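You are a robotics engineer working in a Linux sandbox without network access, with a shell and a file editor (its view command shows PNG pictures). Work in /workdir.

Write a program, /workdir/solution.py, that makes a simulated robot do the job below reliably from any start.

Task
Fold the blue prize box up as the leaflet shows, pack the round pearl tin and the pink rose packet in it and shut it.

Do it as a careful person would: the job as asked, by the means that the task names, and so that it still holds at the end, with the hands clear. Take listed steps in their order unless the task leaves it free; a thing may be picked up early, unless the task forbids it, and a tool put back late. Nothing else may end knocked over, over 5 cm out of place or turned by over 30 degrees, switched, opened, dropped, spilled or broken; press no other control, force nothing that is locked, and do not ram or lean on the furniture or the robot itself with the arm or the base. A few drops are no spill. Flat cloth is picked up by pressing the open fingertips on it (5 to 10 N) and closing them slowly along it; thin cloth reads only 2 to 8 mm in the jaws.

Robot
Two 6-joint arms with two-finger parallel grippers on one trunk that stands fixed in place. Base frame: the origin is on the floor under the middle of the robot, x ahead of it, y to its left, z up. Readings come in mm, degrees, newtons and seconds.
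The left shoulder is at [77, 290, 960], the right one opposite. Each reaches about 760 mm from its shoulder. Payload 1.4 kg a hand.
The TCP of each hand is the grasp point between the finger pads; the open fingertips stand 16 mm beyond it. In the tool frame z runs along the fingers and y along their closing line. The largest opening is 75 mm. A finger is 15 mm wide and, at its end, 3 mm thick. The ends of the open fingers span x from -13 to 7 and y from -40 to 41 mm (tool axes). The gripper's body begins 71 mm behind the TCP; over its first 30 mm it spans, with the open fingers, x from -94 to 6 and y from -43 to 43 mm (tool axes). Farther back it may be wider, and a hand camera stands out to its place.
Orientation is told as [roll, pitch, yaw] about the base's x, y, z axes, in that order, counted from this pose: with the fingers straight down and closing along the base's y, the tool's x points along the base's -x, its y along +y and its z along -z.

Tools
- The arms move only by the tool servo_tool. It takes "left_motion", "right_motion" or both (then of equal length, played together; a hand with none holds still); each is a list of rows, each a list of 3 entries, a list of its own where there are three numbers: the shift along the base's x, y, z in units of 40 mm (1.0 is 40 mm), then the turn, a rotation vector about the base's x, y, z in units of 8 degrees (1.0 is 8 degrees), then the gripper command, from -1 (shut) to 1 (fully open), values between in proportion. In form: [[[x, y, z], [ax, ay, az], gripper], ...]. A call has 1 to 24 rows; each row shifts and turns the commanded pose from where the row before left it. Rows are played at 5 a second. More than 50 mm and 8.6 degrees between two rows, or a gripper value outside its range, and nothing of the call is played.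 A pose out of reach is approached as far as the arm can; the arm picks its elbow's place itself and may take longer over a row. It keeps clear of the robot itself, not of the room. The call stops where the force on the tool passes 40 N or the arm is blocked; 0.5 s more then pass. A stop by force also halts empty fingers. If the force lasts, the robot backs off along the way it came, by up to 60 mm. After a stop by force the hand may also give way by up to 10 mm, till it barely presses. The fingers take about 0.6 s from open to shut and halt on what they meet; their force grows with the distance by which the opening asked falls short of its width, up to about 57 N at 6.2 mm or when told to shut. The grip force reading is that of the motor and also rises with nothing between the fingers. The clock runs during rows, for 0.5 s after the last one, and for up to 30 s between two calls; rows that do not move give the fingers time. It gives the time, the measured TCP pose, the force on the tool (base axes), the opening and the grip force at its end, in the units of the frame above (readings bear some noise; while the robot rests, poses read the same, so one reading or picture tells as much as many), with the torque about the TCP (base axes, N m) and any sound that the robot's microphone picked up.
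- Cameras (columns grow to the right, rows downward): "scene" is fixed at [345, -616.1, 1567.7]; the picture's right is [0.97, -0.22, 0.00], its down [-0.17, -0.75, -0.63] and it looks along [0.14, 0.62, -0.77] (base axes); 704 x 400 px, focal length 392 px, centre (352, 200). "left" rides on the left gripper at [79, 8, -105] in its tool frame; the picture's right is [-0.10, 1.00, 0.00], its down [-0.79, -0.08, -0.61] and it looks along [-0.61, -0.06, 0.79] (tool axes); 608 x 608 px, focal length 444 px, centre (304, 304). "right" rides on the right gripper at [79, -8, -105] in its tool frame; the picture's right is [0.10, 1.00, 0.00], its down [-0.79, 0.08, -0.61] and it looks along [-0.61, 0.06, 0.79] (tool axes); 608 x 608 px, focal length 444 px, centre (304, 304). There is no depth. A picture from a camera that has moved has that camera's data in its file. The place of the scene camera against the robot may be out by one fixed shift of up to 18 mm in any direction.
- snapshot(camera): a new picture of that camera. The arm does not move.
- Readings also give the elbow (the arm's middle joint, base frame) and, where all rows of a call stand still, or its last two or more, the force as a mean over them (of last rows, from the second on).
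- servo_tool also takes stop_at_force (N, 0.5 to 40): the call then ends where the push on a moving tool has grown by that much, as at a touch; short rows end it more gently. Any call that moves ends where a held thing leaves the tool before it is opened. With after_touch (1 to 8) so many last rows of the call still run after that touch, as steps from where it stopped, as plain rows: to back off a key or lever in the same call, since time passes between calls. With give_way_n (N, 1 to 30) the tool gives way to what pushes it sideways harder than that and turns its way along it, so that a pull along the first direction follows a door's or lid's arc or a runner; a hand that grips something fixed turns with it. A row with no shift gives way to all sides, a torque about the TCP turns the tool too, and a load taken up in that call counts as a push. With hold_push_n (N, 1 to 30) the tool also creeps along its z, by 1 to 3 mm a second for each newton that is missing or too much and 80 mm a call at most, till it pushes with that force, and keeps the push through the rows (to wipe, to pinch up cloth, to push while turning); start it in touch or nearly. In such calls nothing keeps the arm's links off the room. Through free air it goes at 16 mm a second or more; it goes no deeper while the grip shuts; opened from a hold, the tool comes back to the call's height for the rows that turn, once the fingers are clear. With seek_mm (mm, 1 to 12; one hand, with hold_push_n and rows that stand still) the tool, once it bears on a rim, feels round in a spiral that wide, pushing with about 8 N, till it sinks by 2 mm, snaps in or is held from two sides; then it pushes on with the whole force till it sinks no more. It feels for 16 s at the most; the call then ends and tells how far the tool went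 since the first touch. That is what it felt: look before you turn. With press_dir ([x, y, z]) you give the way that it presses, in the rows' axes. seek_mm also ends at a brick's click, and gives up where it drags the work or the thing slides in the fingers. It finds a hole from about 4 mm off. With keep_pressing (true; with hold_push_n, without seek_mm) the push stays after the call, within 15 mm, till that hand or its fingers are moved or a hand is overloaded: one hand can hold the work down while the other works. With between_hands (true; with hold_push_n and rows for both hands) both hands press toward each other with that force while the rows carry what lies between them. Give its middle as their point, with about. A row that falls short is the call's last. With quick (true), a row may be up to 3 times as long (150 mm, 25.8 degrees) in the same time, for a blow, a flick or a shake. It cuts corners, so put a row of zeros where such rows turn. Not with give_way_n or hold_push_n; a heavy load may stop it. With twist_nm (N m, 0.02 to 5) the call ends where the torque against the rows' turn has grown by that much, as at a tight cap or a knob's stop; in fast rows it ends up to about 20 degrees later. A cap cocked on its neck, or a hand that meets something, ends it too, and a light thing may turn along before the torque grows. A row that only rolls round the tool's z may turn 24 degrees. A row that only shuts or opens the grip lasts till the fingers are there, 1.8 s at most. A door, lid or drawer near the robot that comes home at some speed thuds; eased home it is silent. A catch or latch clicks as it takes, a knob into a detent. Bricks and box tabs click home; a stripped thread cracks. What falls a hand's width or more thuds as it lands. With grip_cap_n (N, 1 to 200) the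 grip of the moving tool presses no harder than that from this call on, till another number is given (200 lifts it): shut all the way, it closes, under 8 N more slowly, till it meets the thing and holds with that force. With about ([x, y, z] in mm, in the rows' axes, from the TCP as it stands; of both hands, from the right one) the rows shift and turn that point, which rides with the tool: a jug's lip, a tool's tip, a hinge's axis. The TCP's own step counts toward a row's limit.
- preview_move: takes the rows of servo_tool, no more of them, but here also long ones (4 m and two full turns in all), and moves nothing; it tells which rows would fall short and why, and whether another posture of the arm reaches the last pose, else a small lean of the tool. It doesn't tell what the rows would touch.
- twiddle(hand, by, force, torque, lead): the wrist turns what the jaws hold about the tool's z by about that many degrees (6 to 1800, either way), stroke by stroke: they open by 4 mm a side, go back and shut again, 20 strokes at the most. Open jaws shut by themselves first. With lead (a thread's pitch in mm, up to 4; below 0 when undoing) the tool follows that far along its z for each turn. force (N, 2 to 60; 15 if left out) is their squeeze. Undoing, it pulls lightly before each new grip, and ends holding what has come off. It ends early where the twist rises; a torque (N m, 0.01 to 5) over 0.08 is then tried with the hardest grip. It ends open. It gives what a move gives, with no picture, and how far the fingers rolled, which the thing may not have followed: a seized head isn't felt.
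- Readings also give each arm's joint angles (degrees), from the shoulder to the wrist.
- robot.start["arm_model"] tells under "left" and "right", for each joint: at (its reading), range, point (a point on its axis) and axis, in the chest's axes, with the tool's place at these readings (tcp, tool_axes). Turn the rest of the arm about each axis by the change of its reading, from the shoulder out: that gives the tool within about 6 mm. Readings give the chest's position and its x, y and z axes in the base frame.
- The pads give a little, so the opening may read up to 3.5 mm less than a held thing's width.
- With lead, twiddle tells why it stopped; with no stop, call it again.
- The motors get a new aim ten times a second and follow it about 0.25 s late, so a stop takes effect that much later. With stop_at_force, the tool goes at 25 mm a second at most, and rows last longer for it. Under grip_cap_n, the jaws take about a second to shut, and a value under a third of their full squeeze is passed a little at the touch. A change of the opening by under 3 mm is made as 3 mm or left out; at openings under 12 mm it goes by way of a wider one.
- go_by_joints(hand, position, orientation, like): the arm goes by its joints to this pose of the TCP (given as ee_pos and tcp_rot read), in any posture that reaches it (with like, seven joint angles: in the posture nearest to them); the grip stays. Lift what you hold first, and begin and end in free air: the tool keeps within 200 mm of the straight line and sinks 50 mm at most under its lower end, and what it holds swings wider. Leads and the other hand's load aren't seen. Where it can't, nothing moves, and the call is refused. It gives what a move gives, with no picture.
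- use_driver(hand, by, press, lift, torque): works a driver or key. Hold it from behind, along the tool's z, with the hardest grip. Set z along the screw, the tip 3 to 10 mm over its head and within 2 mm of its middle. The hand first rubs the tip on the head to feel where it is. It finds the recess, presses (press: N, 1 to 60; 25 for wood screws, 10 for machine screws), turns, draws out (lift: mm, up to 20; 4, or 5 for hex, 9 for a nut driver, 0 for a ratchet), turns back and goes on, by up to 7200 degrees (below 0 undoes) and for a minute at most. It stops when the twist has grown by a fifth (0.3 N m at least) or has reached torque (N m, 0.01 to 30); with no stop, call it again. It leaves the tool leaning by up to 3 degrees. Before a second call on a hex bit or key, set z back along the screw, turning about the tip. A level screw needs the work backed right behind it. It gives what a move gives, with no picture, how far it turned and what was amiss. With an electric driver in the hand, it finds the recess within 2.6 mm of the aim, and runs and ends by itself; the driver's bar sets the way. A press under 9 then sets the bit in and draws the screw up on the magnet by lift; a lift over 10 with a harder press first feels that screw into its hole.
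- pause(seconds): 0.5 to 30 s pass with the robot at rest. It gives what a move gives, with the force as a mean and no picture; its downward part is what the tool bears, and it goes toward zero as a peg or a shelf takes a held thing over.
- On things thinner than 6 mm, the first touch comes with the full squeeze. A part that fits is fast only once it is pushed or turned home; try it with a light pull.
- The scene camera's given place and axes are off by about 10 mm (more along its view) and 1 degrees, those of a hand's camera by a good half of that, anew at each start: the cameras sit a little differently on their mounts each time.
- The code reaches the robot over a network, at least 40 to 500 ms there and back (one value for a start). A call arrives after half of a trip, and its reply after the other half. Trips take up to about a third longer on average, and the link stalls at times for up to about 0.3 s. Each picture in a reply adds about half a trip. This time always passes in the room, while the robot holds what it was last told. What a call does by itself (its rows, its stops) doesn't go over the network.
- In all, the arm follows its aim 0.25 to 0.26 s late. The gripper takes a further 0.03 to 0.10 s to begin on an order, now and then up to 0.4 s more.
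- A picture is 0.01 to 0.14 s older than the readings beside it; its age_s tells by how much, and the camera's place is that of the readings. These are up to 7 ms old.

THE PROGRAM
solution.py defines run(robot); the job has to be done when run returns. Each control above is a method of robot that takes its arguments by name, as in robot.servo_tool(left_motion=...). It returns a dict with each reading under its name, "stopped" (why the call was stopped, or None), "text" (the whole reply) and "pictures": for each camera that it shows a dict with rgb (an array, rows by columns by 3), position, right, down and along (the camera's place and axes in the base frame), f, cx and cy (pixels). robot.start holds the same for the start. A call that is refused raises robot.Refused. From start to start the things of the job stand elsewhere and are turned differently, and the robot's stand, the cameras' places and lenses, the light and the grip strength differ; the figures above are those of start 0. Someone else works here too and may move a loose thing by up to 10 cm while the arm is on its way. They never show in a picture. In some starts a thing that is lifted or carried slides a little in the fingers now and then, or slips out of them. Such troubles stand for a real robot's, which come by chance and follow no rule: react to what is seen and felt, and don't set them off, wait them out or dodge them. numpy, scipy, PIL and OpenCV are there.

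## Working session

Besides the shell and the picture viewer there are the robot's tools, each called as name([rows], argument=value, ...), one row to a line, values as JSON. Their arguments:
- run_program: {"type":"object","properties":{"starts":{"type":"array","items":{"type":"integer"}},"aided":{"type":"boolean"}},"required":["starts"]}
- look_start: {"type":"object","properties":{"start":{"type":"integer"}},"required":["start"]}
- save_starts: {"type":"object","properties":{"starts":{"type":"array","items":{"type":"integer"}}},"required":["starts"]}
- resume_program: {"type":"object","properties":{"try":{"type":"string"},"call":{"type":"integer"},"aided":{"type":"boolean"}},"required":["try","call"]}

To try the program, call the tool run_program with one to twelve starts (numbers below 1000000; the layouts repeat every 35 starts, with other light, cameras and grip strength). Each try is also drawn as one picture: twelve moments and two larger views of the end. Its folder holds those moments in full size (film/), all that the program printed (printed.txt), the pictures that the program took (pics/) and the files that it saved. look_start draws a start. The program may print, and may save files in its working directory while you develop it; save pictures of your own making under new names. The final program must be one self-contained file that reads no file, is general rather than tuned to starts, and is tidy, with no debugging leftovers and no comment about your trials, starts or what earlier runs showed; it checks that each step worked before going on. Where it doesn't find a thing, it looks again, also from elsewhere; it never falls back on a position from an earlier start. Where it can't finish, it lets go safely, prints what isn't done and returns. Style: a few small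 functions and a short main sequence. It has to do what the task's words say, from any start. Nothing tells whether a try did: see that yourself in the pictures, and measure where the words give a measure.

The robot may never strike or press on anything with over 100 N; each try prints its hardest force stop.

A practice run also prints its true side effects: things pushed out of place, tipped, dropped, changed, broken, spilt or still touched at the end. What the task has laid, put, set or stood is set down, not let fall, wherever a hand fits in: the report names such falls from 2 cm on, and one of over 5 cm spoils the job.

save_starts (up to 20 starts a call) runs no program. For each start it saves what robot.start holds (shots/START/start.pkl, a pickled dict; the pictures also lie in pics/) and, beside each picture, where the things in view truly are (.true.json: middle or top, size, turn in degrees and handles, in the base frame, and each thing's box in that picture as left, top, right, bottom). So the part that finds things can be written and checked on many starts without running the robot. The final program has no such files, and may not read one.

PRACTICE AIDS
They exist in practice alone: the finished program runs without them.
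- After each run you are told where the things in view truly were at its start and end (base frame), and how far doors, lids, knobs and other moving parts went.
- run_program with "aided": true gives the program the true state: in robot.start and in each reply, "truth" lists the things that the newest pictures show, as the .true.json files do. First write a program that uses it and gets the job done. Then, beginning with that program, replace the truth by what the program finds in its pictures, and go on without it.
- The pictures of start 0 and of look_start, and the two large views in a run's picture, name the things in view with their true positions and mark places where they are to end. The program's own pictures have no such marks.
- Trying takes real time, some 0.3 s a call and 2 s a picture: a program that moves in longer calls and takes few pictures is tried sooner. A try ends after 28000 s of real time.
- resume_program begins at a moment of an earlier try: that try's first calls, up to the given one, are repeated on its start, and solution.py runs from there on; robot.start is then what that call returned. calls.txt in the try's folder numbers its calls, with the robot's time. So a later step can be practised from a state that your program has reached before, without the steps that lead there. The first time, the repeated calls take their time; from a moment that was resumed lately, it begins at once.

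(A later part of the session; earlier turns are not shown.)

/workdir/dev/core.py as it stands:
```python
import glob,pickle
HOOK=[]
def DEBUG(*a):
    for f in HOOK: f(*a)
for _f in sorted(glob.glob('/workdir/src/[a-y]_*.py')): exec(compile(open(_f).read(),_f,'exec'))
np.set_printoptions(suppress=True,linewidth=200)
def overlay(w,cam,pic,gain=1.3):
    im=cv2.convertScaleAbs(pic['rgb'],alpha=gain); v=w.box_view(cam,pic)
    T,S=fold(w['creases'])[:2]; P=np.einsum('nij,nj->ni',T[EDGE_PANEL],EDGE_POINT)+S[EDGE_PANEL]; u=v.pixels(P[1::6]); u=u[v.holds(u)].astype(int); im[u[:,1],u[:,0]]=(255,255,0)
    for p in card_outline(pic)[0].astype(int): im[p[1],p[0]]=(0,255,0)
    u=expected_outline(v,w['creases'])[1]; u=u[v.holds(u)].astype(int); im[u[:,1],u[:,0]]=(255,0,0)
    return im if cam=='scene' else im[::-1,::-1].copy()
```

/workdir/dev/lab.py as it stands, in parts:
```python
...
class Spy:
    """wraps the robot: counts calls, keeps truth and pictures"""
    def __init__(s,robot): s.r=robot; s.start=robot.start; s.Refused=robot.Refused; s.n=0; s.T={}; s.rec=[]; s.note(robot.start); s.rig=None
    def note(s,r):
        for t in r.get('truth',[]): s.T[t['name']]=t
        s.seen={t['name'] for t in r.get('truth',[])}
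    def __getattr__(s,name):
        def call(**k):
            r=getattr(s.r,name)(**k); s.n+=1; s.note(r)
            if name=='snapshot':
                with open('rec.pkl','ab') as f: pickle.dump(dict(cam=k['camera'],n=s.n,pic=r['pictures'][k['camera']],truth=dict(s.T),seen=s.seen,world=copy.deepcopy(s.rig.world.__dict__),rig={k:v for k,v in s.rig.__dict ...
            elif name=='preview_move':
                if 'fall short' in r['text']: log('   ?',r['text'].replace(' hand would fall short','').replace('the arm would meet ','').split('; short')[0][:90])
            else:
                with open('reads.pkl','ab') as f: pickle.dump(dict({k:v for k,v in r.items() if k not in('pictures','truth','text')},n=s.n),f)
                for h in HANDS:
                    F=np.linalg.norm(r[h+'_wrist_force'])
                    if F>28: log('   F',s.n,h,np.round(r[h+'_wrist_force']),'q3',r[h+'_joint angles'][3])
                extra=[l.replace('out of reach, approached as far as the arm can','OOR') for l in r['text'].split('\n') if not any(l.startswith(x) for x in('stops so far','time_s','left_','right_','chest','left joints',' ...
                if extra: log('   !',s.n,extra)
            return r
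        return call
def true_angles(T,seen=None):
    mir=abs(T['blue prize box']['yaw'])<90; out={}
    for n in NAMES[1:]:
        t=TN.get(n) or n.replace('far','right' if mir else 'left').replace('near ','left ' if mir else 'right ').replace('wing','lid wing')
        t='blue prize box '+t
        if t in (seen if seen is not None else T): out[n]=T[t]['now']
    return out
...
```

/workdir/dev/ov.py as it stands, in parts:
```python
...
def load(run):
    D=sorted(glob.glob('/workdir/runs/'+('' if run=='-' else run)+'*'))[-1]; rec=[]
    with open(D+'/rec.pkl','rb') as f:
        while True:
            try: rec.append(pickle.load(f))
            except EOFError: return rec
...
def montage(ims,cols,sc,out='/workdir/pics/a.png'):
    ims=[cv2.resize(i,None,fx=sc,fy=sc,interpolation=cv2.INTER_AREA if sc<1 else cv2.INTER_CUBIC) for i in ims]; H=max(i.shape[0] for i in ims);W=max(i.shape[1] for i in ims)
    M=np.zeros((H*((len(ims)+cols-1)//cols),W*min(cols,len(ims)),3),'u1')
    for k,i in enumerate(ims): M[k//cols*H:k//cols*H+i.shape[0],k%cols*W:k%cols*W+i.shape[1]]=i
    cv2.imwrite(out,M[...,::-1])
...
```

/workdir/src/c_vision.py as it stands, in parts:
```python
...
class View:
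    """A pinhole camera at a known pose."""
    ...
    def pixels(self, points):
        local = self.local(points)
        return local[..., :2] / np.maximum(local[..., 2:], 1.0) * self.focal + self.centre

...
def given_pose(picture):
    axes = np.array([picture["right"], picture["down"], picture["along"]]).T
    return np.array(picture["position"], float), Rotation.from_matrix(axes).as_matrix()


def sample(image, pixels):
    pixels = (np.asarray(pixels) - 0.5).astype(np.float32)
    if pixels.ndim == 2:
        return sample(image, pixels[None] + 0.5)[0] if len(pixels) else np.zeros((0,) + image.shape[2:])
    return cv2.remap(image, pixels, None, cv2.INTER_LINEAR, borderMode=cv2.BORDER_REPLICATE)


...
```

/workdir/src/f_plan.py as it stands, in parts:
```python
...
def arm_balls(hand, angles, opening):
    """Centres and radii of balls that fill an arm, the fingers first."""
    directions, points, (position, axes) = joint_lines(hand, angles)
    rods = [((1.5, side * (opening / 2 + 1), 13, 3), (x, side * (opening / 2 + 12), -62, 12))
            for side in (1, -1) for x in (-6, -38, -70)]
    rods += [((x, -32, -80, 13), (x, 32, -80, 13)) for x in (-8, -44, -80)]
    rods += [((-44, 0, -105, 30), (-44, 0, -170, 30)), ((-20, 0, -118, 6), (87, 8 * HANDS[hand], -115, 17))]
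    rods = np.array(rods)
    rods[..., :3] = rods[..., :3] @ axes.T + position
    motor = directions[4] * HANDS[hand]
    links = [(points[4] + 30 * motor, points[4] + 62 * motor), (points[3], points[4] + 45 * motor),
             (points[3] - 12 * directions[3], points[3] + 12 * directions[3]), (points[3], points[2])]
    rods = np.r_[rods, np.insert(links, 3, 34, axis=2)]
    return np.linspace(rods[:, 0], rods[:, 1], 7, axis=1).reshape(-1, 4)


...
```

```bash
cd /workdir; bash dev/L;  cd dev; python3 ov.py - 6 0.45 raw
```

```text
plan r lean(-0,-35) yaw -0 l lean(-0,-0) yaw 0
271 3 m(2,-1,1) r(-2,-271,23) front=90 rim=81 inner=100 back=13 flap=70 FS=89 FFE=90 FBE=83 FW=64 NS=90 NFE=83 NBE=84 NW=71 x=399 y=92
272 4 m(1,-1,-1) r(-1,-252,74) lid=3
273 5 m(-1,-3,-1) r(1,-200,136) lid=10 NBE=86
274 6 m(-0,-0,4) r(0,-139,167) back=62 FBE=87
275 7 m(0,-1,3) r(-0,-78,130) back=85 NBE=89
276 8 m(-0,3,2) r(0,-56,126) back=90 lid=17 FBE=90
277 9 m(0,-1,1) r(-0,-52,127) lid=14 tilt=6
278 10 m(0,-1,1) r(-0,-52,127) lid=11 x=402 tilt=11
279 11 m(-1,7,2) r(1,-37,113) lid=26 y=99 yaw=-2 tilt=8
280 12 m(0,12,1) r(-0,-29,101) lid=41 tilt=6
281 12 m(0,11,1) r(-0,-28,102)
282 12 m(0,9,-0) r(-0,-27,102) NW=69
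283 13 m(-1,7,-3) r(1,-24,105) NW=66 tilt=9
284 13 m(-1,6,-3) r(1,-24,105)
285 13 m(-1,6,-3) r(1,-23,106) NBE=91 NW=64
286 14 m(2,-24,-6) r(-2,-35,129) lid=31 x=400 y=88 tilt=16
287 15 m(2,2,1) r(-2,-114,123) back=60 lid=25 NBE=87 y=91 tilt=0
288 19 m(0,1,1) r(-0,-148,158) back=52 lid=23
share right 0.3
look 292 [-9.8 1.6 -0.2]
292 front=90 rim=80 inner=99 back=47 lid=22 flap=70 FS=89 FFE=90 FBE=86 FW=63 NS=89 NFE=83 NBE=86 NW=64 x=401 y=92
plan r lean(-0,-35) yaw -0 l lean(-0,25) yaw 90
295 3 m(-1,-2,2) r(1,-150,122)
296 4 m(0,-2,1) r(-0,-110,135) back=62 lid=23 FBE=87
297 5 m(0,-2,1) r(-0,-72,135) back=76 lid=27 NBE=88
298 6 m(0,-1,1) r(-0,-36,125) back=89 lid=32 FBE=90
299 7 m(-1,10,-8) r(1,-16,113) back=90 lid=43 y=96
300 7 m(-1,9,-9) r(1,-15,113) FW=60 NBE=91 NW=60
301 7 m(-1,9,-8) r(1,-15,112) FW=58 NW=58
302 8 m(-1,7,-11) r(1,-5,103) lid=52 FBE=101 FW=40 NBE=101 NW=40
303 8 m(-1,4,-7) r(1,-3,99) lid=55 FBE=104 FW=35 NBE=104 NW=36
304 8 m(-1,2,-5) r(1,-1,97) lid=57 FW=32 NW=32
305 9 m(-1,-3,5) r(1,9,78) lid=71 FBE=109 FW=12 NBE=109 NW=12
306 10 m(2,-6,6) r(-2,11,77) FBE=103 FW=10 NBE=103 NW=10 x=399 y=99
307 11 m(2,-6,6) r(-2,12,78) FBE=99 NBE=99
308 l(3,107,86)
309 12 m(2,-8,5) r(-2,13,78) flap=84 FBE=93 NBE=93 y=101
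310 l(1,85,80)
311 13 m(1,-7,6) r(-1,12,77) flap=111 FBE=90 NBE=90 y=99
312 l(1,76,67)
313 14 m(1,-5,-0) r(-1,13,76) lid=74 FW=8 NW=8
314 15 m(1,-4,-4) r(-1,14,71) lid=77 FW=5 NW=5
315 l(0,77,56)
316 16 m(1,-4,-2) r(-1,14,70) flap=97
317 17 m(1,-5,-1) r(-1,16,61) lid=85 flap=94 FW=-8 NW=-8
318 18 m(-0,-3,-2) r(0,14,53) lid=90 flap=91 FW=-18 NW=-18
319 19 m(-1,-1,-2) r(1,13,53) x=401 y=95
320 l(3,101,58)
321 23 m(-0,-3,-1) r(0,-6,102) lid=84 flap=95 FW=-9 NW=-9 y=92
look 326 [-9.7 3. 0.7]
326 front=90 rim=80 inner=99 back=90 lid=84 flap=95 FS=89 FFE=90 FBE=90 FW=-9 NS=89 NFE=83 NBE=90 NW=-9 x=401 y=92 yaw=-2
```

View /workdir/pics/a.png

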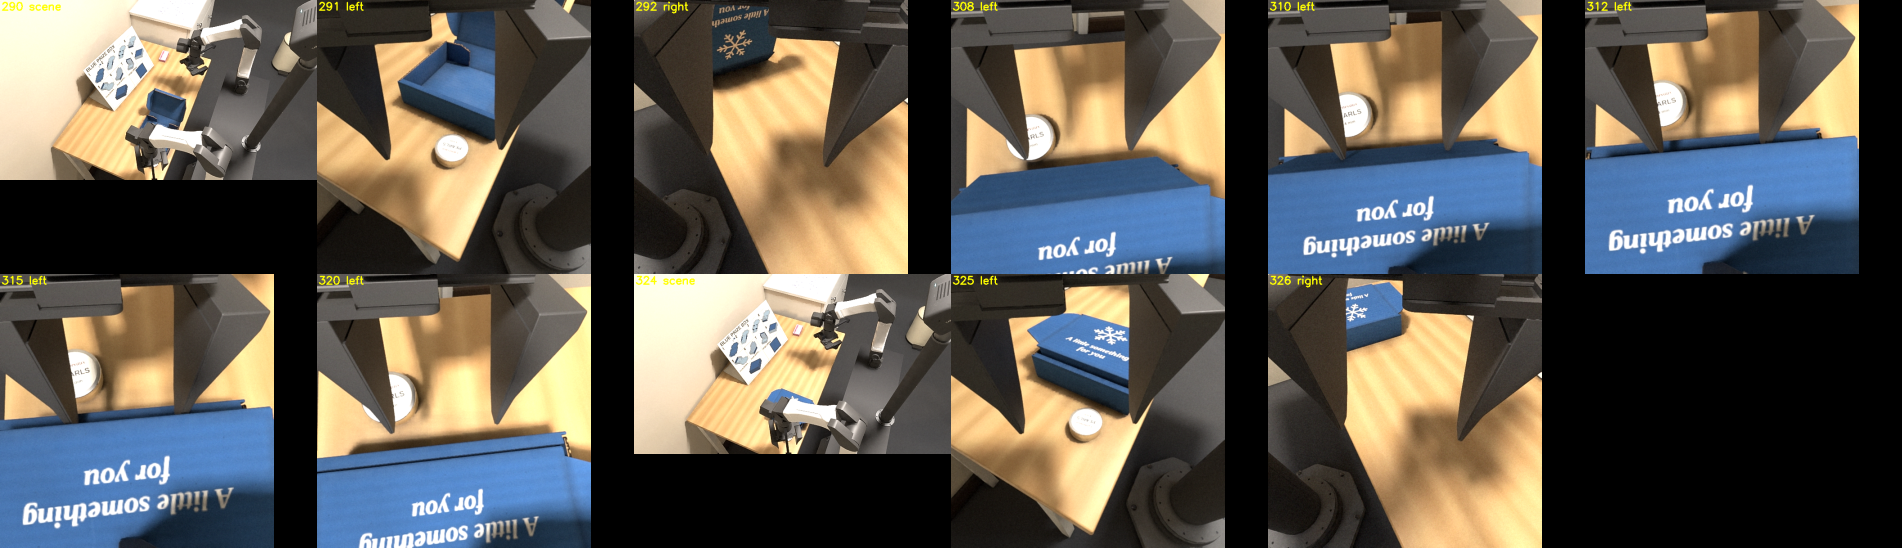

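```bash
cd /workdir/dev; cat > sh.py <<'E'
from core import *
import json
from ov import montage
def shot(n):
    S=pickle.load(open(f'/workdir/shots/{n}/start.pkl','rb')); T={}
    for f in glob.glob(f'/workdir/shots/{n}/pics/*.true.json'):
        d=json.load(open(f)); d=d if isinstance(d,list) else d.get('things',d)
        for t in d: T[t['name']]=t
    return S,T
E
python3 - <<'E'
from sh import *
ims=[]
for n in range(35):
    S,T=shot(n); p=S['pictures']['scene']; v=View(p,*given_pose(p))
    G=np.stack(np.meshgrid(np.arange(1000,100,-5.),np.arange(800,-800,-5.),[750.],indexing='ij'),-1)[:,:,0]
    im=sample(p['rgb'],v.pixels(G)).copy(); cv2.putText(im,str(n),(3,16),0,.6,(255,0,0),2); ims.append(im)
    L=T.get('box leaflet'); b=T['blue prize box']
    print(n,'cam',np.round(p['position']).astype(int),'box',b['centre'][:2],b['yaw'],'tin',T['round pearl tin']['centre'][:2],'pk',T['pink rose packet']['centre'][:2],'leaf',L and (L['centre'][:2],L['size'][0],L['yaw']),[k for k in T if not k.startswith(('blue','round','pink','box'))])
montage(ims,6,1)
E
```

```text
0 cam [ 345 -616 1568] box [510.0, 30.0] -166.0 tin [532.0, 319.0] pk [463.0, -365.0] leaf None []
1 cam [ -539 -1667  2072] box [383.0, -78.0] 151.0 tin [453.0, 231.0] pk [453.0, -501.0] leaf None []
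2 cam [ -37  722 1844] box [470.0, -106.0] 177.0 tin [621.0, 237.0] pk [664.0, -393.0] leaf None []
3 cam [ 152 -193 1726] box [419.0, 14.0] 173.0 tin [435.0, 370.0] pk [495.0, -351.0] leaf None []
4 cam [-297 -986 1546] box [330.0, -57.0] -178.0 tin [327.0, 187.0] pk [402.0, -496.0] leaf None []Traceback (most recent call last):
  File "<stdin>", line 8, in <module>
KeyError: 'pink rose packet'
```

View /workdir/pics/a.png

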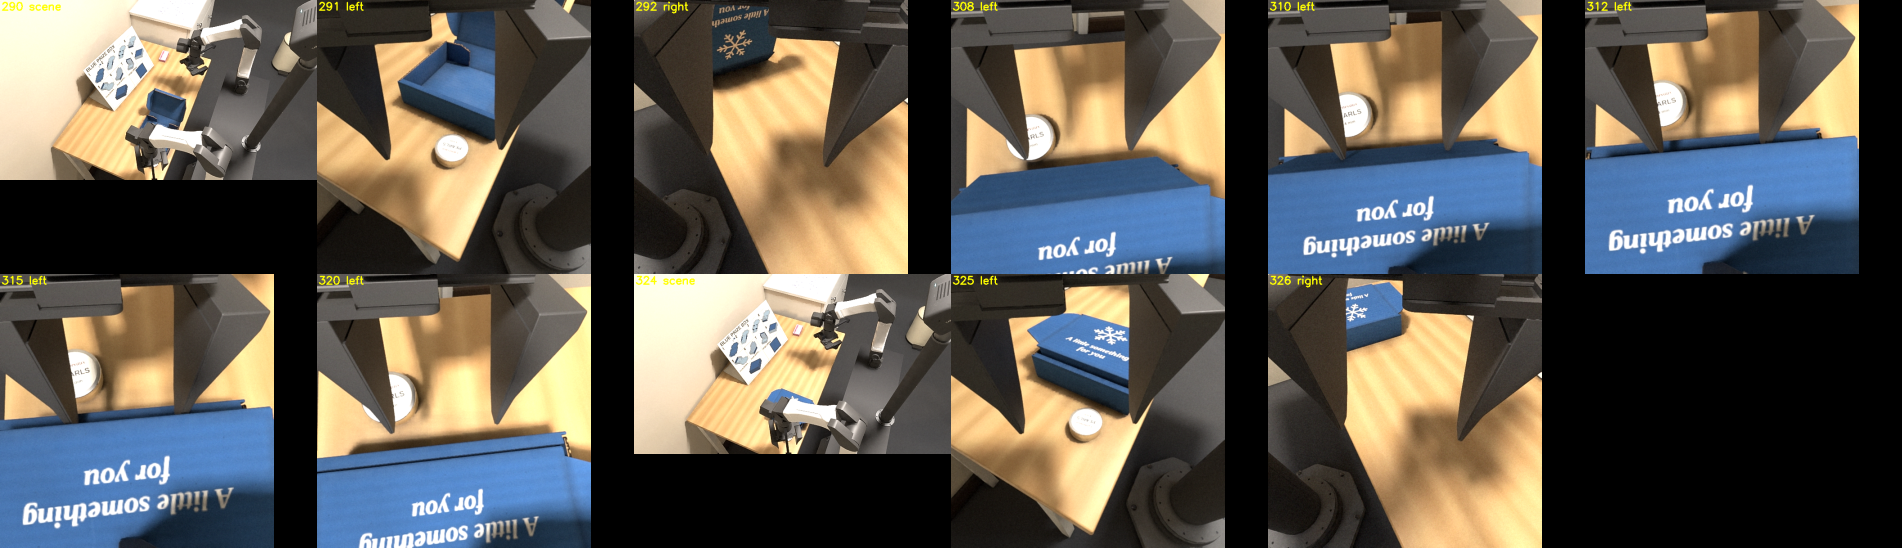

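```bash
cd /workdir; ls; ls src dev; wc -l src/*.py dev/*.py; cat solution.py
```

```text
dev
pics
runs
shots
solution.py
src
start0
dev:
L
__pycache__
body.py
col.py
core.py
dry.py
err.py
err2.py
fit0.py
fit1.py
fit33.pkl
geo.py
kp.py
lab.py
lib.py
log.txt
mont.py
ov.py
poses.pkl
sh.py
steps.py
t1.py
t2.py

src:
a_base.py
b_box.py
c_vision.py
d_model.py
e_rig.py
f_plan.py
g_fold.py
  119 src/a_base.py
  106 src/b_box.py
  126 src/c_vision.py
  156 src/d_model.py
  126 src/e_rig.py
  178 src/f_plan.py
  166 src/g_fold.py
   34 dev/body.py
   22 dev/col.py
   12 dev/core.py
   39 dev/dry.py
   40 dev/err.py
   28 dev/err2.py
   56 dev/fit0.py
   69 dev/fit1.py
   28 dev/geo.py
   15 dev/kp.py
  127 dev/lab.py
  109 dev/lib.py
   12 dev/mont.py
   24 dev/ov.py
    9 dev/sh.py
   69 dev/steps.py
   17 dev/t1.py
    8 dev/t2.py
 1695 total
import sys; sys.path.insert(0,'/workdir/dev')
from steps import *
@guarded
def run(robot):
    g=resume(robot,'057',268); w=g.world
    do(g,lid(g))
    HOOK.append(lambda g,h,t: int(t.split()[0]) in (11,12,13,15,19) and (g.picture('left'),show(g,'left')))
    do(g,shut(g))
```

```bash
cd /workdir; cat src/a_base.py src/b_box.py
```

```text
"""Fold the blue prize box, pack the pearl tin and the rose packet in it and shut it.

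Lengths are in mm and angles in degrees. In the box's frame the origin is under the middle of its floor,
x points away from the robot, y towards the front wall and z up.
"""
from functools import partial
from itertools import product

import cv2
import numpy as np
from scipy.spatial import cKDTree
from scipy.spatial.distance import cdist
from scipy.spatial.transform import Rotation

HANDS = {"left": 1, "right": -1}
X, Y, Z = np.eye(3)


class Failed(Exception):
    """A step of the job could not be done."""


# ---------------------------------------------------------------- geometry

def vec(*values):
    return np.array(values, float)


def unit(v):
    return v / np.maximum(np.linalg.norm(v, axis=-1, keepdims=True), 1e-9)


def turn(rotation_vector):
    return cv2.Rodrigues(np.radians(rotation_vector))[0]


def turn_vector(matrix):
    return Rotation.from_matrix(matrix).as_rotvec(degrees=True)


def tool_axes(roll, pitch, yaw):
    return Rotation.from_euler("xyz", [roll, pitch, yaw], degrees=True).as_matrix() @ np.diag([-1.0, 1, -1])


# ---------------------------------------------------------------- arms

TIP = vec(1.5, 0, 16)           # middle of the shut fingers' end, in the tool frame
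UPPER_ARM, FOREARM, WRIST, TOOL = vec(0, 0, 264), vec(-60, 0, 245), vec(0, 0, 74), vec(44, 0, 166.5)
JOINT_MIN, JOINT_MAX = vec(-148, -88, 32, -88, 2, -118), vec(173, 118, 175, 88, 178, 118)

STIFFNESS = np.radians(vec(80, 80, 80, 10, 10, 10))     # N m a degree
STICKING = vec(0.2, 0.4, 0.45, 0.3, 0.3, 0.3)           # how far each joint trails its command
FLEX = 0.07                                             # give that the joints' readings miss, as a share


def arm_root(hand):
    return vec(60, 300 * HANDS[hand], 960)


def joint_angles(hand, position, axes):
    """The joint angles for a TCP pose, and how much farther the arm could stretch."""
    side = HANDS[hand]
    wrist = position - axes @ TOOL - arm_root(hand)
    out = unit(wrist * (1, 1, 0))
    across = np.cross(Z, out)
    link = unit(axes[:, 2] - (axes[:, 2] @ across) * across)
    end = wrist - WRIST[2] * link - 20 * out
    upper, fore, span = UPPER_ARM[2], np.linalg.norm(FOREARM), np.linalg.norm(end)
    bend = np.arccos(np.clip((span ** 2 - upper ** 2 - fore ** 2) / (2 * upper * fore), -1, 1))
    shoulder = np.arctan2(end @ out, end[2]) - np.arctan2(fore * np.sin(bend), upper + fore * np.cos(bend))
    elbow = bend + np.arctan2(-FOREARM[0], FOREARM[2])
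    pitch = np.arctan2(link @ out, link[2]) % (2 * np.pi) - shoulder - elbow
    neutral = np.cross(across, link)
    roll = np.arctan2(np.cross(axes[:, 0], neutral) @ axes[:, 2], neutral @ axes[:, 0])
    angles = (-side * np.arctan2(out[1], out[0]), shoulder, elbow, pitch,
              np.pi / 2 + side * np.arcsin(axes[:, 2] @ across), side * roll)
    return np.degrees(angles), upper + fore - span


def joint_lines(hand, angles):
    """Direction of, and a point on, each joint's axis, and the TCP's pose."""
    side = HANDS[hand]
    links = (0 * X, 20 * X, UPPER_ARM, FOREARM, WRIST, 0 * X)
    hinges = (-side * Z, Y, Y, Y, -side * X, -side * Z)
    point, frame, directions, points = arm_root(hand), np.eye(3), [], []
    for link, hinge, angle in zip(links, hinges, angles - vec(0, 0, 0, 0, 90, 0)):
        point = point + frame @ link
        directions.append(frame @ hinge)
        points.append(point)
        frame = frame @ turn(hinge * angle)
    return np.array(directions), np.array(points), (point + frame @ TOOL, frame)


def give_per_newton(hand, angles):
    """How far each joint's command must lead it for the fingertips to push along x, y or z."""
    directions, points, (position, axes) = joint_lines(hand, angles)
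    return np.cross(directions, position + axes @ TIP - points) / 1000 / STIFFNESS[:, None] * (1 + FLEX)


def reach_margin(hand, position, axes):
    angles, stretch = joint_angles(hand, position, axes)
    return min(stretch - 3, np.min(angles - JOINT_MIN), np.min(JOINT_MAX - angles))


# Spread of an arm's faults: joint offsets, sag under weight (3 joints), play in the wrist (2), shift of its root.
ARM_SPREAD = np.r_[[1.0] * 6, [0.15] * 3, [0.3] * 2, [1.0] * 3]


def fault_effects(hand, position, axes):
    """Shift and turn of the TCP (6 rows) for a unit of each of the arm's faults."""
    directions, points, _ = joint_lines(hand, joint_angles(hand, position, axes)[0])
    masses = ((1, 1.4, (points[1] + points[2]) / 2), (2, 1.0, (points[2] + points[3]) / 2),
              (3, 0.45, 0.3 * points[3] + 0.7 * points[4]), (4, 1.1, points[4] + axes @ vec(5, 0, 65)))
    load = np.array([sum(9.81e-3 * mass * np.cross(Z, centre - points[j]) @ directions[j]
                         for last, mass, centre in masses if last >= j) for j in range(6)])
    joints = np.c_[np.radians(np.cross(directions, position - points)), directions].T
    return np.c_[joints, joints[:, 1:4] * load[1:4], joints[:, 3:5] * np.tanh(load[3:5] / 0.1), np.eye(6)[:, :3]]


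# ---------------------------------------------------------------- the box

CARD = 2.6                      # thickness
HALF_X, HALF_Y, WALL = 91.5, 81.5, 48.0


def both_halves(*points):
    return list(points) + [(-x, y) for x, y in reversed(points)]


def cutting_pattern():
    """For each panel: its parent, the way it points from its crease, the crease's distance and its outline."""
    panels = {
        "floor": (None, X, 0, both_halves((91.5, -81.5), (91.5, 81.5))),
        "front": ("floor", Y, 81.5, both_halves((91.5, 81.5), (91.5, 130.3))),
        "rim": ("front", Y, 129.5, both_halves((89, 129.5), (88.6, 136.5))),
        "inner": ("rim", Y, 136.5, both_halves((88.6, 136.5), (85.8, 182.4), (68.3, 182.4), (65.6, 185.4),
                                               (35.2, 185.4), (32.7, 182.4))),
        "back": ("floor", -Y, 81.6, both_halves((91.5, -130.4), (91.5, -81.5))),
        "lid": ("back", -Y, 129.7, both_halves((87.8, -283.2), (87.8, -129.7))),
        "flap": ("lid", -Y, 282.7, both_halves((70.4, -322.7), (82.2, -282.7)))}
    halves = {
        "side": ("floor", X, 91.5, [(91.5, -79), (139.4, -79), (139.4, 79), (91.5, 79)]),
        "front ear": ("side", Y, 78.1, [(94.8, 78), (137.5, 78), (137.5, 118.1), (127.5, 138.1), (94.8, 138.1)]),
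        "back ear": ("side", -Y, 78.1, [(94.8, -78), (94.8, -133.7), (127.5, -133.7), (137.5, -113.8), (137.5, -78)]),
        "wing": ("lid", X, 87.0, [(87, -276.4), (126.9, -260.6), (126.9, -179.9), (115.9, -158.7), (102.8, -142.4),
                                  (87, -134.7)])}
    for where, flip in (("far ", 1), ("near ", -1)):
        for name, (parent, way, crease, outline) in halves.items():
            panels[where + name] = (where + parent if parent == "side" else parent, way * (flip, 1, 1), crease,
                                    [(flip * x, y) for x, y in outline][::flip])
    return panels


PANELS = cutting_pattern()
NAMES = list(PANELS)
SLOTS = [[(x, 72.6), (x, 77.3), (x + 36.7, 77.3), (x + 36.7, 72.6)] for x in (32.0, -68.7)]


def carried_by():
    """Which creases (columns) move which panels (rows)."""
    table = np.eye(len(NAMES))
    for k, name in enumerate(NAMES[1:], 1):
        table[k] += table[NAMES.index(PANELS[name][0])]
    return table[:, 1:]


def edge_samples():
    """Points a millimetre apart on the upper and lower edges of all panels: panel, place and direction."""
    rows = []
    for k, outline in [(k, PANELS[name][3]) for k, name in enumerate(NAMES)] + [(0, slot) for slot in SLOTS]:
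        for a, b in zip(np.array(outline), np.roll(outline, -1, axis=0)):
            count = int(np.ceil(np.linalg.norm(b - a)))
            rows += [(k, *(a + (b - a) * (i + 0.5) / count), z, *unit(b - a), 0)
                     for i in range(count) for z in (0.1, CARD - 0.1)]
    rows = np.array(rows)
    return rows[:, 0].astype(int), rows[:, 1:4], rows[:, 4:]


def face_samples(step=12):
    """Points spread over the edges and faces of all panels: panel and place."""
    grid = list(product(np.arange(-144.0, 144, step), np.arange(-324.0, 186, step)))
    rows = np.array([(k, x, y, CARD) for k, name in enumerate(NAMES) for x, y in grid
                     if cv2.pointPolygonTest(np.float32(PANELS[name][3]), (x, y), False) > 0])
    return np.r_[rows[:, 0].astype(int), EDGE_PANEL[::step + 1]], np.r_[rows[:, 1:], EDGE_POINT[::step + 1]]


CARRIED_BY = carried_by()
EDGE_PANEL, EDGE_POINT, EDGE_WAY = edge_samples()
FACE_PANEL, FACE_POINT = face_samples()


def fold(angles):
    """For these crease angles: each panel's turn and shift, and each crease's direction and place."""
    turns, shifts, directions, points = [np.eye(3)], [np.zeros(3)], [], []
    for name, angle in zip(NAMES[1:], angles):
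        parent, way, crease, _ = PANELS[name]
        k, axis, point = NAMES.index(parent), np.cross(way, Z), way * crease + Z * CARD / 2
        directions.append(turns[k] @ axis)
        points.append(turns[k] @ point + shifts[k])
        turns.append(turns[k] @ turn(axis * angle))
        shifts.append(points[-1] - turns[-1] @ point)
    return [np.array(part) for part in (turns, shifts, directions, points)]


def raised_card(angles, flat="floor", without=()):
    """Points on the parts of the card that stand off the table."""
    turns, shifts = fold(angles)[:2]
    base = NAMES.index(flat)
    points = (np.einsum("nij,nj->ni", turns[FACE_PANEL], FACE_POINT) + shifts[FACE_PANEL] - shifts[base]) @ turns[base]
    return points[(points[:, 2] > 12) & ~np.isin(FACE_PANEL, [NAMES.index(name) for name in without])]


def with_angles(angles, changes):
    return np.array([changes.get(name, angle) for name, angle in zip(NAMES[1:], angles)])


def on_panel(angles, name, spot, flat="floor"):
    """Where a spot on a panel's outside is, which way the panel points and which way it folds,
    while the panel named flat lies on the table."""
    turns, shifts = fold(angles)[:2]
    k, base = NAMES.index(name), NAMES.index(flat)
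    place = turns[k] @ vec(*spot, 0) + shifts[k] - shifts[base]
    return np.array([place, turns[k] @ PANELS[name][1], turns[k][:, 2]]) @ turns[base]
```

```bash
cd /workdir; cat src/c_vision.py src/d_model.py
```

```text
# ---------------------------------------------------------------- pictures

class View:
    """A pinhole camera at a known pose."""

    def __init__(self, picture, position, axes):
        self.position, self.axes = position, axes
        self.focal, self.centre = picture["f"], vec(picture["cx"], picture["cy"])
        self.shape = picture["rgb"].shape[:2]

    def local(self, points):
        return (points - self.position) @ self.axes

    def pixels(self, points):
        local = self.local(points)
        return local[..., :2] / np.maximum(local[..., 2:], 1.0) * self.focal + self.centre

    def rays(self, pixels):
        return np.c_[(pixels - self.centre) / self.focal, np.ones(len(pixels))] @ self.axes.T

    def on_level(self, pixels, height):
        rays = self.rays(pixels)
        return self.position + rays * ((height - self.position[2]) / np.minimum(rays[:, 2:], -1e-3))

    def holds(self, pixels, border=0):
        return np.all((pixels > border) & (pixels < vec(*self.shape[::-1]) - border), axis=-1)

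    def fill(self, mask, corners, value, margin=0):
        """Draws the part of a flat polygon that is in front of the camera."""
        depth, kept = self.local(corners)[:, 2] - 15, []
        for a, b, da, db in zip(corners, np.roll(corners, -1, axis=0), depth, np.roll(depth, -1)):
            kept += [a] * int(da > 0) + ([a + (b - a) * da / (da - db)] if da * db < 0 else [])
        if kept:
            points = np.round((self.pixels(np.array(kept)) + margin - 0.5) * 8).astype(np.int32)
            cv2.fillPoly(mask, [points], value, shift=3)


def given_pose(picture):
    axes = np.array([picture["right"], picture["down"], picture["along"]]).T
    return np.array(picture["position"], float), Rotation.from_matrix(axes).as_matrix()


def sample(image, pixels):
    pixels = (np.asarray(pixels) - 0.5).astype(np.float32)
    if pixels.ndim == 2:
        return sample(image, pixels[None] + 0.5)[0] if len(pixels) else np.zeros((0,) + image.shape[2:])
    return cv2.remap(image, pixels, None, cv2.INTER_LINEAR, borderMode=cv2.BORDER_REPLICATE)


def smooth(picture, sigma=0.9):
    return cv2.GaussianBlur(picture["rgb"].astype(np.float32), (0, 0), sigma)


def blueness(rgb):
    """Above 0.1 on the card and below -0.2 on the wooden table, in light or shade."""
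    return (rgb[..., 2] - rgb[..., 0]) / (rgb[..., 2] + rgb[..., 0] + 12)


def ridge_points(image, least):
    """Places and uphill directions of the steps in a one-channel image."""
    gx, gy = cv2.Sobel(image, -1, 1, 0) / 8, cv2.Sobel(image, -1, 0, 1) / 8
    slope = np.hypot(gx, gy)
    found = cv2.Canny((gx * 16).astype(np.int16), (gy * 16).astype(np.int16), 16 * least, 24 * least, L2gradient=True)
    v, u = np.nonzero(np.pad(found[3:-3, 3:-3], 3))
    v, u = v[::len(v) // 30000 + 1], u[::len(v) // 30000 + 1]
    pixels, normals = np.c_[u, v] + 0.5, unit(np.c_[gx[v, u], gy[v, u]])
    before, at, after = sample(slope, pixels - normals), slope[v, u], sample(slope, pixels + normals)
    peak = np.clip(0.5 * (before - after) / np.minimum(before - 2 * at + after, -1e-3), -1, 1)
    return pixels + normals * peak[:, None], normals


def card_outline(picture):
    """Where the card ends and the table begins: pixels and outward directions."""
    rgb = smooth(picture)
    blue = blueness(rgb)
    pixels, normals = ridge_points(rgb[..., 0] - 0.6 * rgb[..., 2], 2)
    wood = sample(blue, pixels + 2.5 * normals) < -0.2
    card = np.max([sample(blue, pixels - k * normals) for k in (3, 6, 9)], axis=0) > 0.1
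    return pixels[wood & card][::2], normals[wood & card][::2]


def expected_outline(view, angles, margin=60):
    """The edge samples that form the folded card's outline in a view: indices, pixels and outward directions."""
    turns, shifts = fold(angles)[:2]
    mask = np.zeros(np.add(view.shape, 2 * margin), np.uint8)
    for k, name in enumerate(NAMES):
        for z in (0, CARD):
            layer = np.zeros_like(mask) if k == 0 else mask
            for outline, value in [(PANELS[name][3], 1)] + [(slot, 0) for slot in SLOTS if k == 0]:
                view.fill(layer, np.c_[outline, [z] * len(outline)] @ turns[k].T + shifts[k], value, margin)
            mask |= layer
    frames = turns[EDGE_PANEL]
    points = np.einsum("nij,nj->ni", frames, EDGE_POINT) + shifts[EDGE_PANEL]
    ways = np.einsum("nij,nj->ni", frames, EDGE_WAY)
    cut, face = np.cross(ways, frames[:, :, 2]), frames[:, :, 2] * np.sign(EDGE_POINT[:, 2:] - 1)
    sight = view.position - points
    grazed = np.sum(sight * cut, axis=1) * np.sum(sight * face, axis=1) < 0
    pixels = view.pixels(points)
    normals = unit(view.pixels(points + ways) - pixels)[:, ::-1] * (1, -1)
    normals *= np.sign(np.sum((view.pixels(points + cut + face) - pixels) * normals, axis=1))[:, None]
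    index = np.flatnonzero(grazed & view.holds(pixels, 4 - margin) & (view.local(points)[:, 2] > 20))
    beyond = (pixels[index] + 2.2 * normals[index] + margin).astype(int)
    index = index[mask[beyond[:, 1], beyond[:, 0]] == 0]
    return index, pixels[index], normals[index]


def find_fingertip(picture, view, side, opening, reach=48):
    """How far a finger's end is from where a view in the tool frame expects it (pixels), and how clear it is."""
    corners = vec((6, 6.6, -4), (6, 2.4, 15), (6, 1.6, 16), (6, 0, 16), (-3, 0, 16), (-23, 0, -4))
    corners = view.pixels((corners + Y * opening / 2) * (1, side, 1))
    shade = np.log(smooth(picture) + 8)
    gx, gy = cv2.Sobel(shade, -1, 1, 0) / 8, cv2.Sobel(shade, -1, 0, 1) / 8
    shifts = np.stack(np.meshgrid(*[np.arange(-reach, reach, 0.5)] * 2), axis=-1)
    scores = []
    for a, b in zip(corners, corners[1:]):
        normal = unit(b - a)[::-1] * (1, -1)
        for point in np.linspace(a, b, int(np.linalg.norm(b - a) / 3) + 4)[1:-1]:
            step = sample(gx, shifts + point) * normal[0] + sample(gy, shifts + point) * normal[1]
            along = sample(gx, shifts + point) * normal[1] - sample(gy, shifts + point) * normal[0]
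            excess = np.maximum(np.linalg.norm(step, axis=-1) - np.linalg.norm(along, axis=-1), 0)
            scores.append(np.sqrt(excess))
    score = np.mean(scores, axis=0)
    best = np.unravel_index(np.argmax(score), score.shape)
    return shifts[best], score[best]


# ---------------------------------------------------------------- what is where

class World:
    """A Kalman estimate of the arms' faults, the cameras' mounts, the box's pose and its crease angles."""

    def __init__(self, start):
        spreads = {"left": ARM_SPREAD, "right": ARM_SPREAD, "left camera": [4.5] * 3 + [0.6] * 3,
                   "right camera": [4.5] * 3 + [0.6] * 3, "scene camera": [14] * 3 + [0.9] * 3,
                   "box": [15, 15, 0.3, 0.05, 0.05, 3], "creases": [0.05] * (len(NAMES) - 1), "play": [0.15] * 6}
        ends = np.cumsum([len(spread) for spread in spreads.values()])
        self.part = {name: np.arange(end - len(spread), end) for (name, spread), end in zip(spreads.items(), ends)}
        self.state = np.zeros(ends[-1])
        self.cover = np.diag(np.concatenate(list(spreads.values())) ** 2.0)
        self.mounts = {}
        for hand in HANDS:
            position, axes = given_pose(start["pictures"][hand])
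            tool = tool_axes(*start[hand + "_tcp_rot"])
            self.mounts[hand] = tool.T @ (position - start[hand + "_ee_pos"]), tool.T @ axes

    def __getitem__(self, name):
        return self.state[self.part[name]]

    def reset(self, index, values, spreads):
        """Replaces a part of the estimate by a fresh guess."""
        self.state[index] = values
        self.cover[index, :] = self.cover[:, index] = 0
        self.cover[index, index] = np.square(spreads)

    def box_may_have_moved(self, shift, yaw):
        index = self.part["box"][[0, 1, 5]]
        self.cover[index, index] += np.square([shift, shift, yaw])

    def expect(self, crease, angle, spread):
        self.reset(self.part["creases"][NAMES.index(crease) - 1], angle, spread)

    def angle(self, crease):
        return self["creases"][NAMES.index(crease) - 1]

    def doubt(self, crease):
        return np.sqrt(np.diag(self.cover)[self.part["creases"][NAMES.index(crease) - 1]])

    def box(self):
        pose = self["box"]
        return pose[:3], turn([pose[3], pose[4], 0]) @ turn(Z * pose[5])

    def true_pose(self, hand, position, axes):
        error = fault_effects(hand, position, axes) @ self[hand]
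        return position + error[:3], turn(error[3:]) @ axes

    def read_pose(self, hand, position, axes):
        """What the arm reads when its TCP is truly at this pose."""
        error = fault_effects(hand, position, axes) @ self[hand]
        error = fault_effects(hand, position - error[:3], turn(-error[3:]) @ axes) @ self[hand]
        return position - error[:3], turn(-error[3:]) @ axes

    def camera(self, name, picture):
        """A picture's true view in the base frame, and how the state shifts and turns it (6 rows)."""
        position, axes = given_pose(picture)
        effects, mount = np.zeros((6, len(self.state))), self[name + " camera"]
        if name == "scene":
            effects[:, self.part["scene camera"]] = np.eye(6)
            return View(picture, position + mount[:3], turn(mount[3:]) @ axes), effects
        offset, tilt = self.mounts[name]
        tool = axes @ tilt.T
        tcp = position - tool @ offset
        faults = fault_effects(name, tcp, tool)
        error = faults @ self[name] + faults[:, :6] @ self["play"]
        tool = turn(error[3:]) @ tool
        lever = tool @ (offset + mount[:3])
        faults[:3] += np.radians(np.cross(faults[3:].T, lever)).T
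        effects[:, self.part[name]], effects[:, self.part["play"]] = faults, faults[:, :6]
        effects[:, self.part[name + " camera"]] = np.kron(np.eye(2), tool)
        return View(picture, tcp + error[:3] + lever, tool @ turn(mount[3:]) @ tilt), effects

    def box_view(self, name, picture):
        view, (origin, frame) = self.camera(name, picture)[0], self.box()
        return View(picture, frame.T @ (view.position - origin), frame.T @ view.axes)

    def solve(self, prior, misses, slopes, weights):
        """One Gauss-Newton step from the state so far; gives the covariance that goes with it."""
        weighted = slopes.T * weights
        cover = np.linalg.solve(np.eye(len(prior)) + self.cover @ weighted @ slopes, self.cover)
        self.state = prior - cover @ weighted @ (misses + slopes @ (prior - self.state))
        return (cover + cover.T) / 2

    def see_fingers(self, hand, picture, opening):
        """Finds how a hand's camera sits on its mount from its own open fingers."""
        (offset, tilt), prior = self.mounts[hand], self.state.copy()
        nominal = View(picture, offset, tilt)
        shifts, scores = zip(*[find_fingertip(picture, nominal, side, opening) for side in (1, -1)])
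        if min(scores) < 0.3 or np.linalg.norm(shifts[0] - shifts[1]) > 25:
            return False
        ends = np.array([vec(3, side * (opening / 2 + 1), 9) for side in (1, -1)])
        seen = nominal.pixels(ends) + shifts
        for _ in range(3):
            mount = self[hand + " camera"]
            view = View(picture, offset + mount[:3], turn(mount[3:]) @ tilt)
            slopes = np.zeros((4, len(prior)))
            twice = np.repeat(ends, 2, axis=0)
            pulls = pixel_slopes(view, twice, np.tile(np.eye(2), (2, 1)))
            slopes[:, self.part[hand + " camera"]] = -twist_slopes(pulls, twice - view.position)
            cover = self.solve(prior, (view.pixels(ends) - seen).ravel(), slopes, np.ones(4))
        self.cover = cover
        return True

    def edge_misses(self, name, picture, index, pixels, normals):
        """How far the edge samples lie beyond the pixels matched to them, and how the state changes that."""
        view, effects = self.camera(name, picture)
        (origin, frame), (turns, shifts, directions, hinges) = self.box(), fold(self["creases"])
        panels = EDGE_PANEL[index]
        local = np.einsum("nij,nj->ni", turns[panels], EDGE_POINT[index]) + shifts[panels]
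        points = local @ frame.T + origin
        pulls = pixel_slopes(view, points, normals)
        slopes = -twist_slopes(pulls, points - view.position) @ effects
        slopes[:, self.part["box"]] = twist_slopes(pulls, points - origin)
        swings = np.radians(np.cross(directions, local[:, None] - hinges))
        slopes[:, self.part["creases"]] = np.einsum("nki,ni->nk", swings, pulls @ frame) * CARRIED_BY[panels]
        return np.sum((view.pixels(points) - pixels) * normals, axis=1), slopes

    def see_box(self, name, picture):
        """Fits the estimate to the card's outline in a picture; gives the share of the outline that it explains."""
        pixels, normals = card_outline(picture)
        if len(pixels) < 30:
            return 0.0
        self.reset(self.part["play"], 0, 0.15)
        prior = self.state.copy()
        for scale in (30, 20, 12, 8, 5, 3, 2, 1, 1):
            index, expected, ways = expected_outline(self.box_view(name, picture), self["creases"])
            if len(index) < 30:
                self.state = prior
                return 0.0
            lever = 10 + 3 * scale
            gaps, nearest = cKDTree(np.c_[expected, ways * lever]).query(np.c_[pixels, normals * lever])
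            for _ in range(2):
                misses, slopes = self.edge_misses(name, picture, index[nearest], pixels, ways[nearest])
                weights = 1 / (1 + (gaps / (2 * scale + 3)) ** 4) / (scale ** 2 + misses ** 2) / 8
                cover = self.solve(prior, misses, slopes, weights)
        share = np.mean((gaps < 6) & (np.abs(misses) < 2))
        if share > 0.5:
            self.cover = cover
        else:
            self.state = prior
        return share


def pixel_slopes(view, points, normals):
    """How far the points' pixels move along the normals for a shift of the points."""
    local = view.local(points)
    along = -np.sum(normals * local[:, :2], axis=1) / local[:, 2]
    return np.c_[normals, along] * (view.focal / local[:, 2:]) @ view.axes.T


def twist_slopes(pulls, levers):
    return np.c_[pulls, np.radians(np.cross(levers, pulls))]
```

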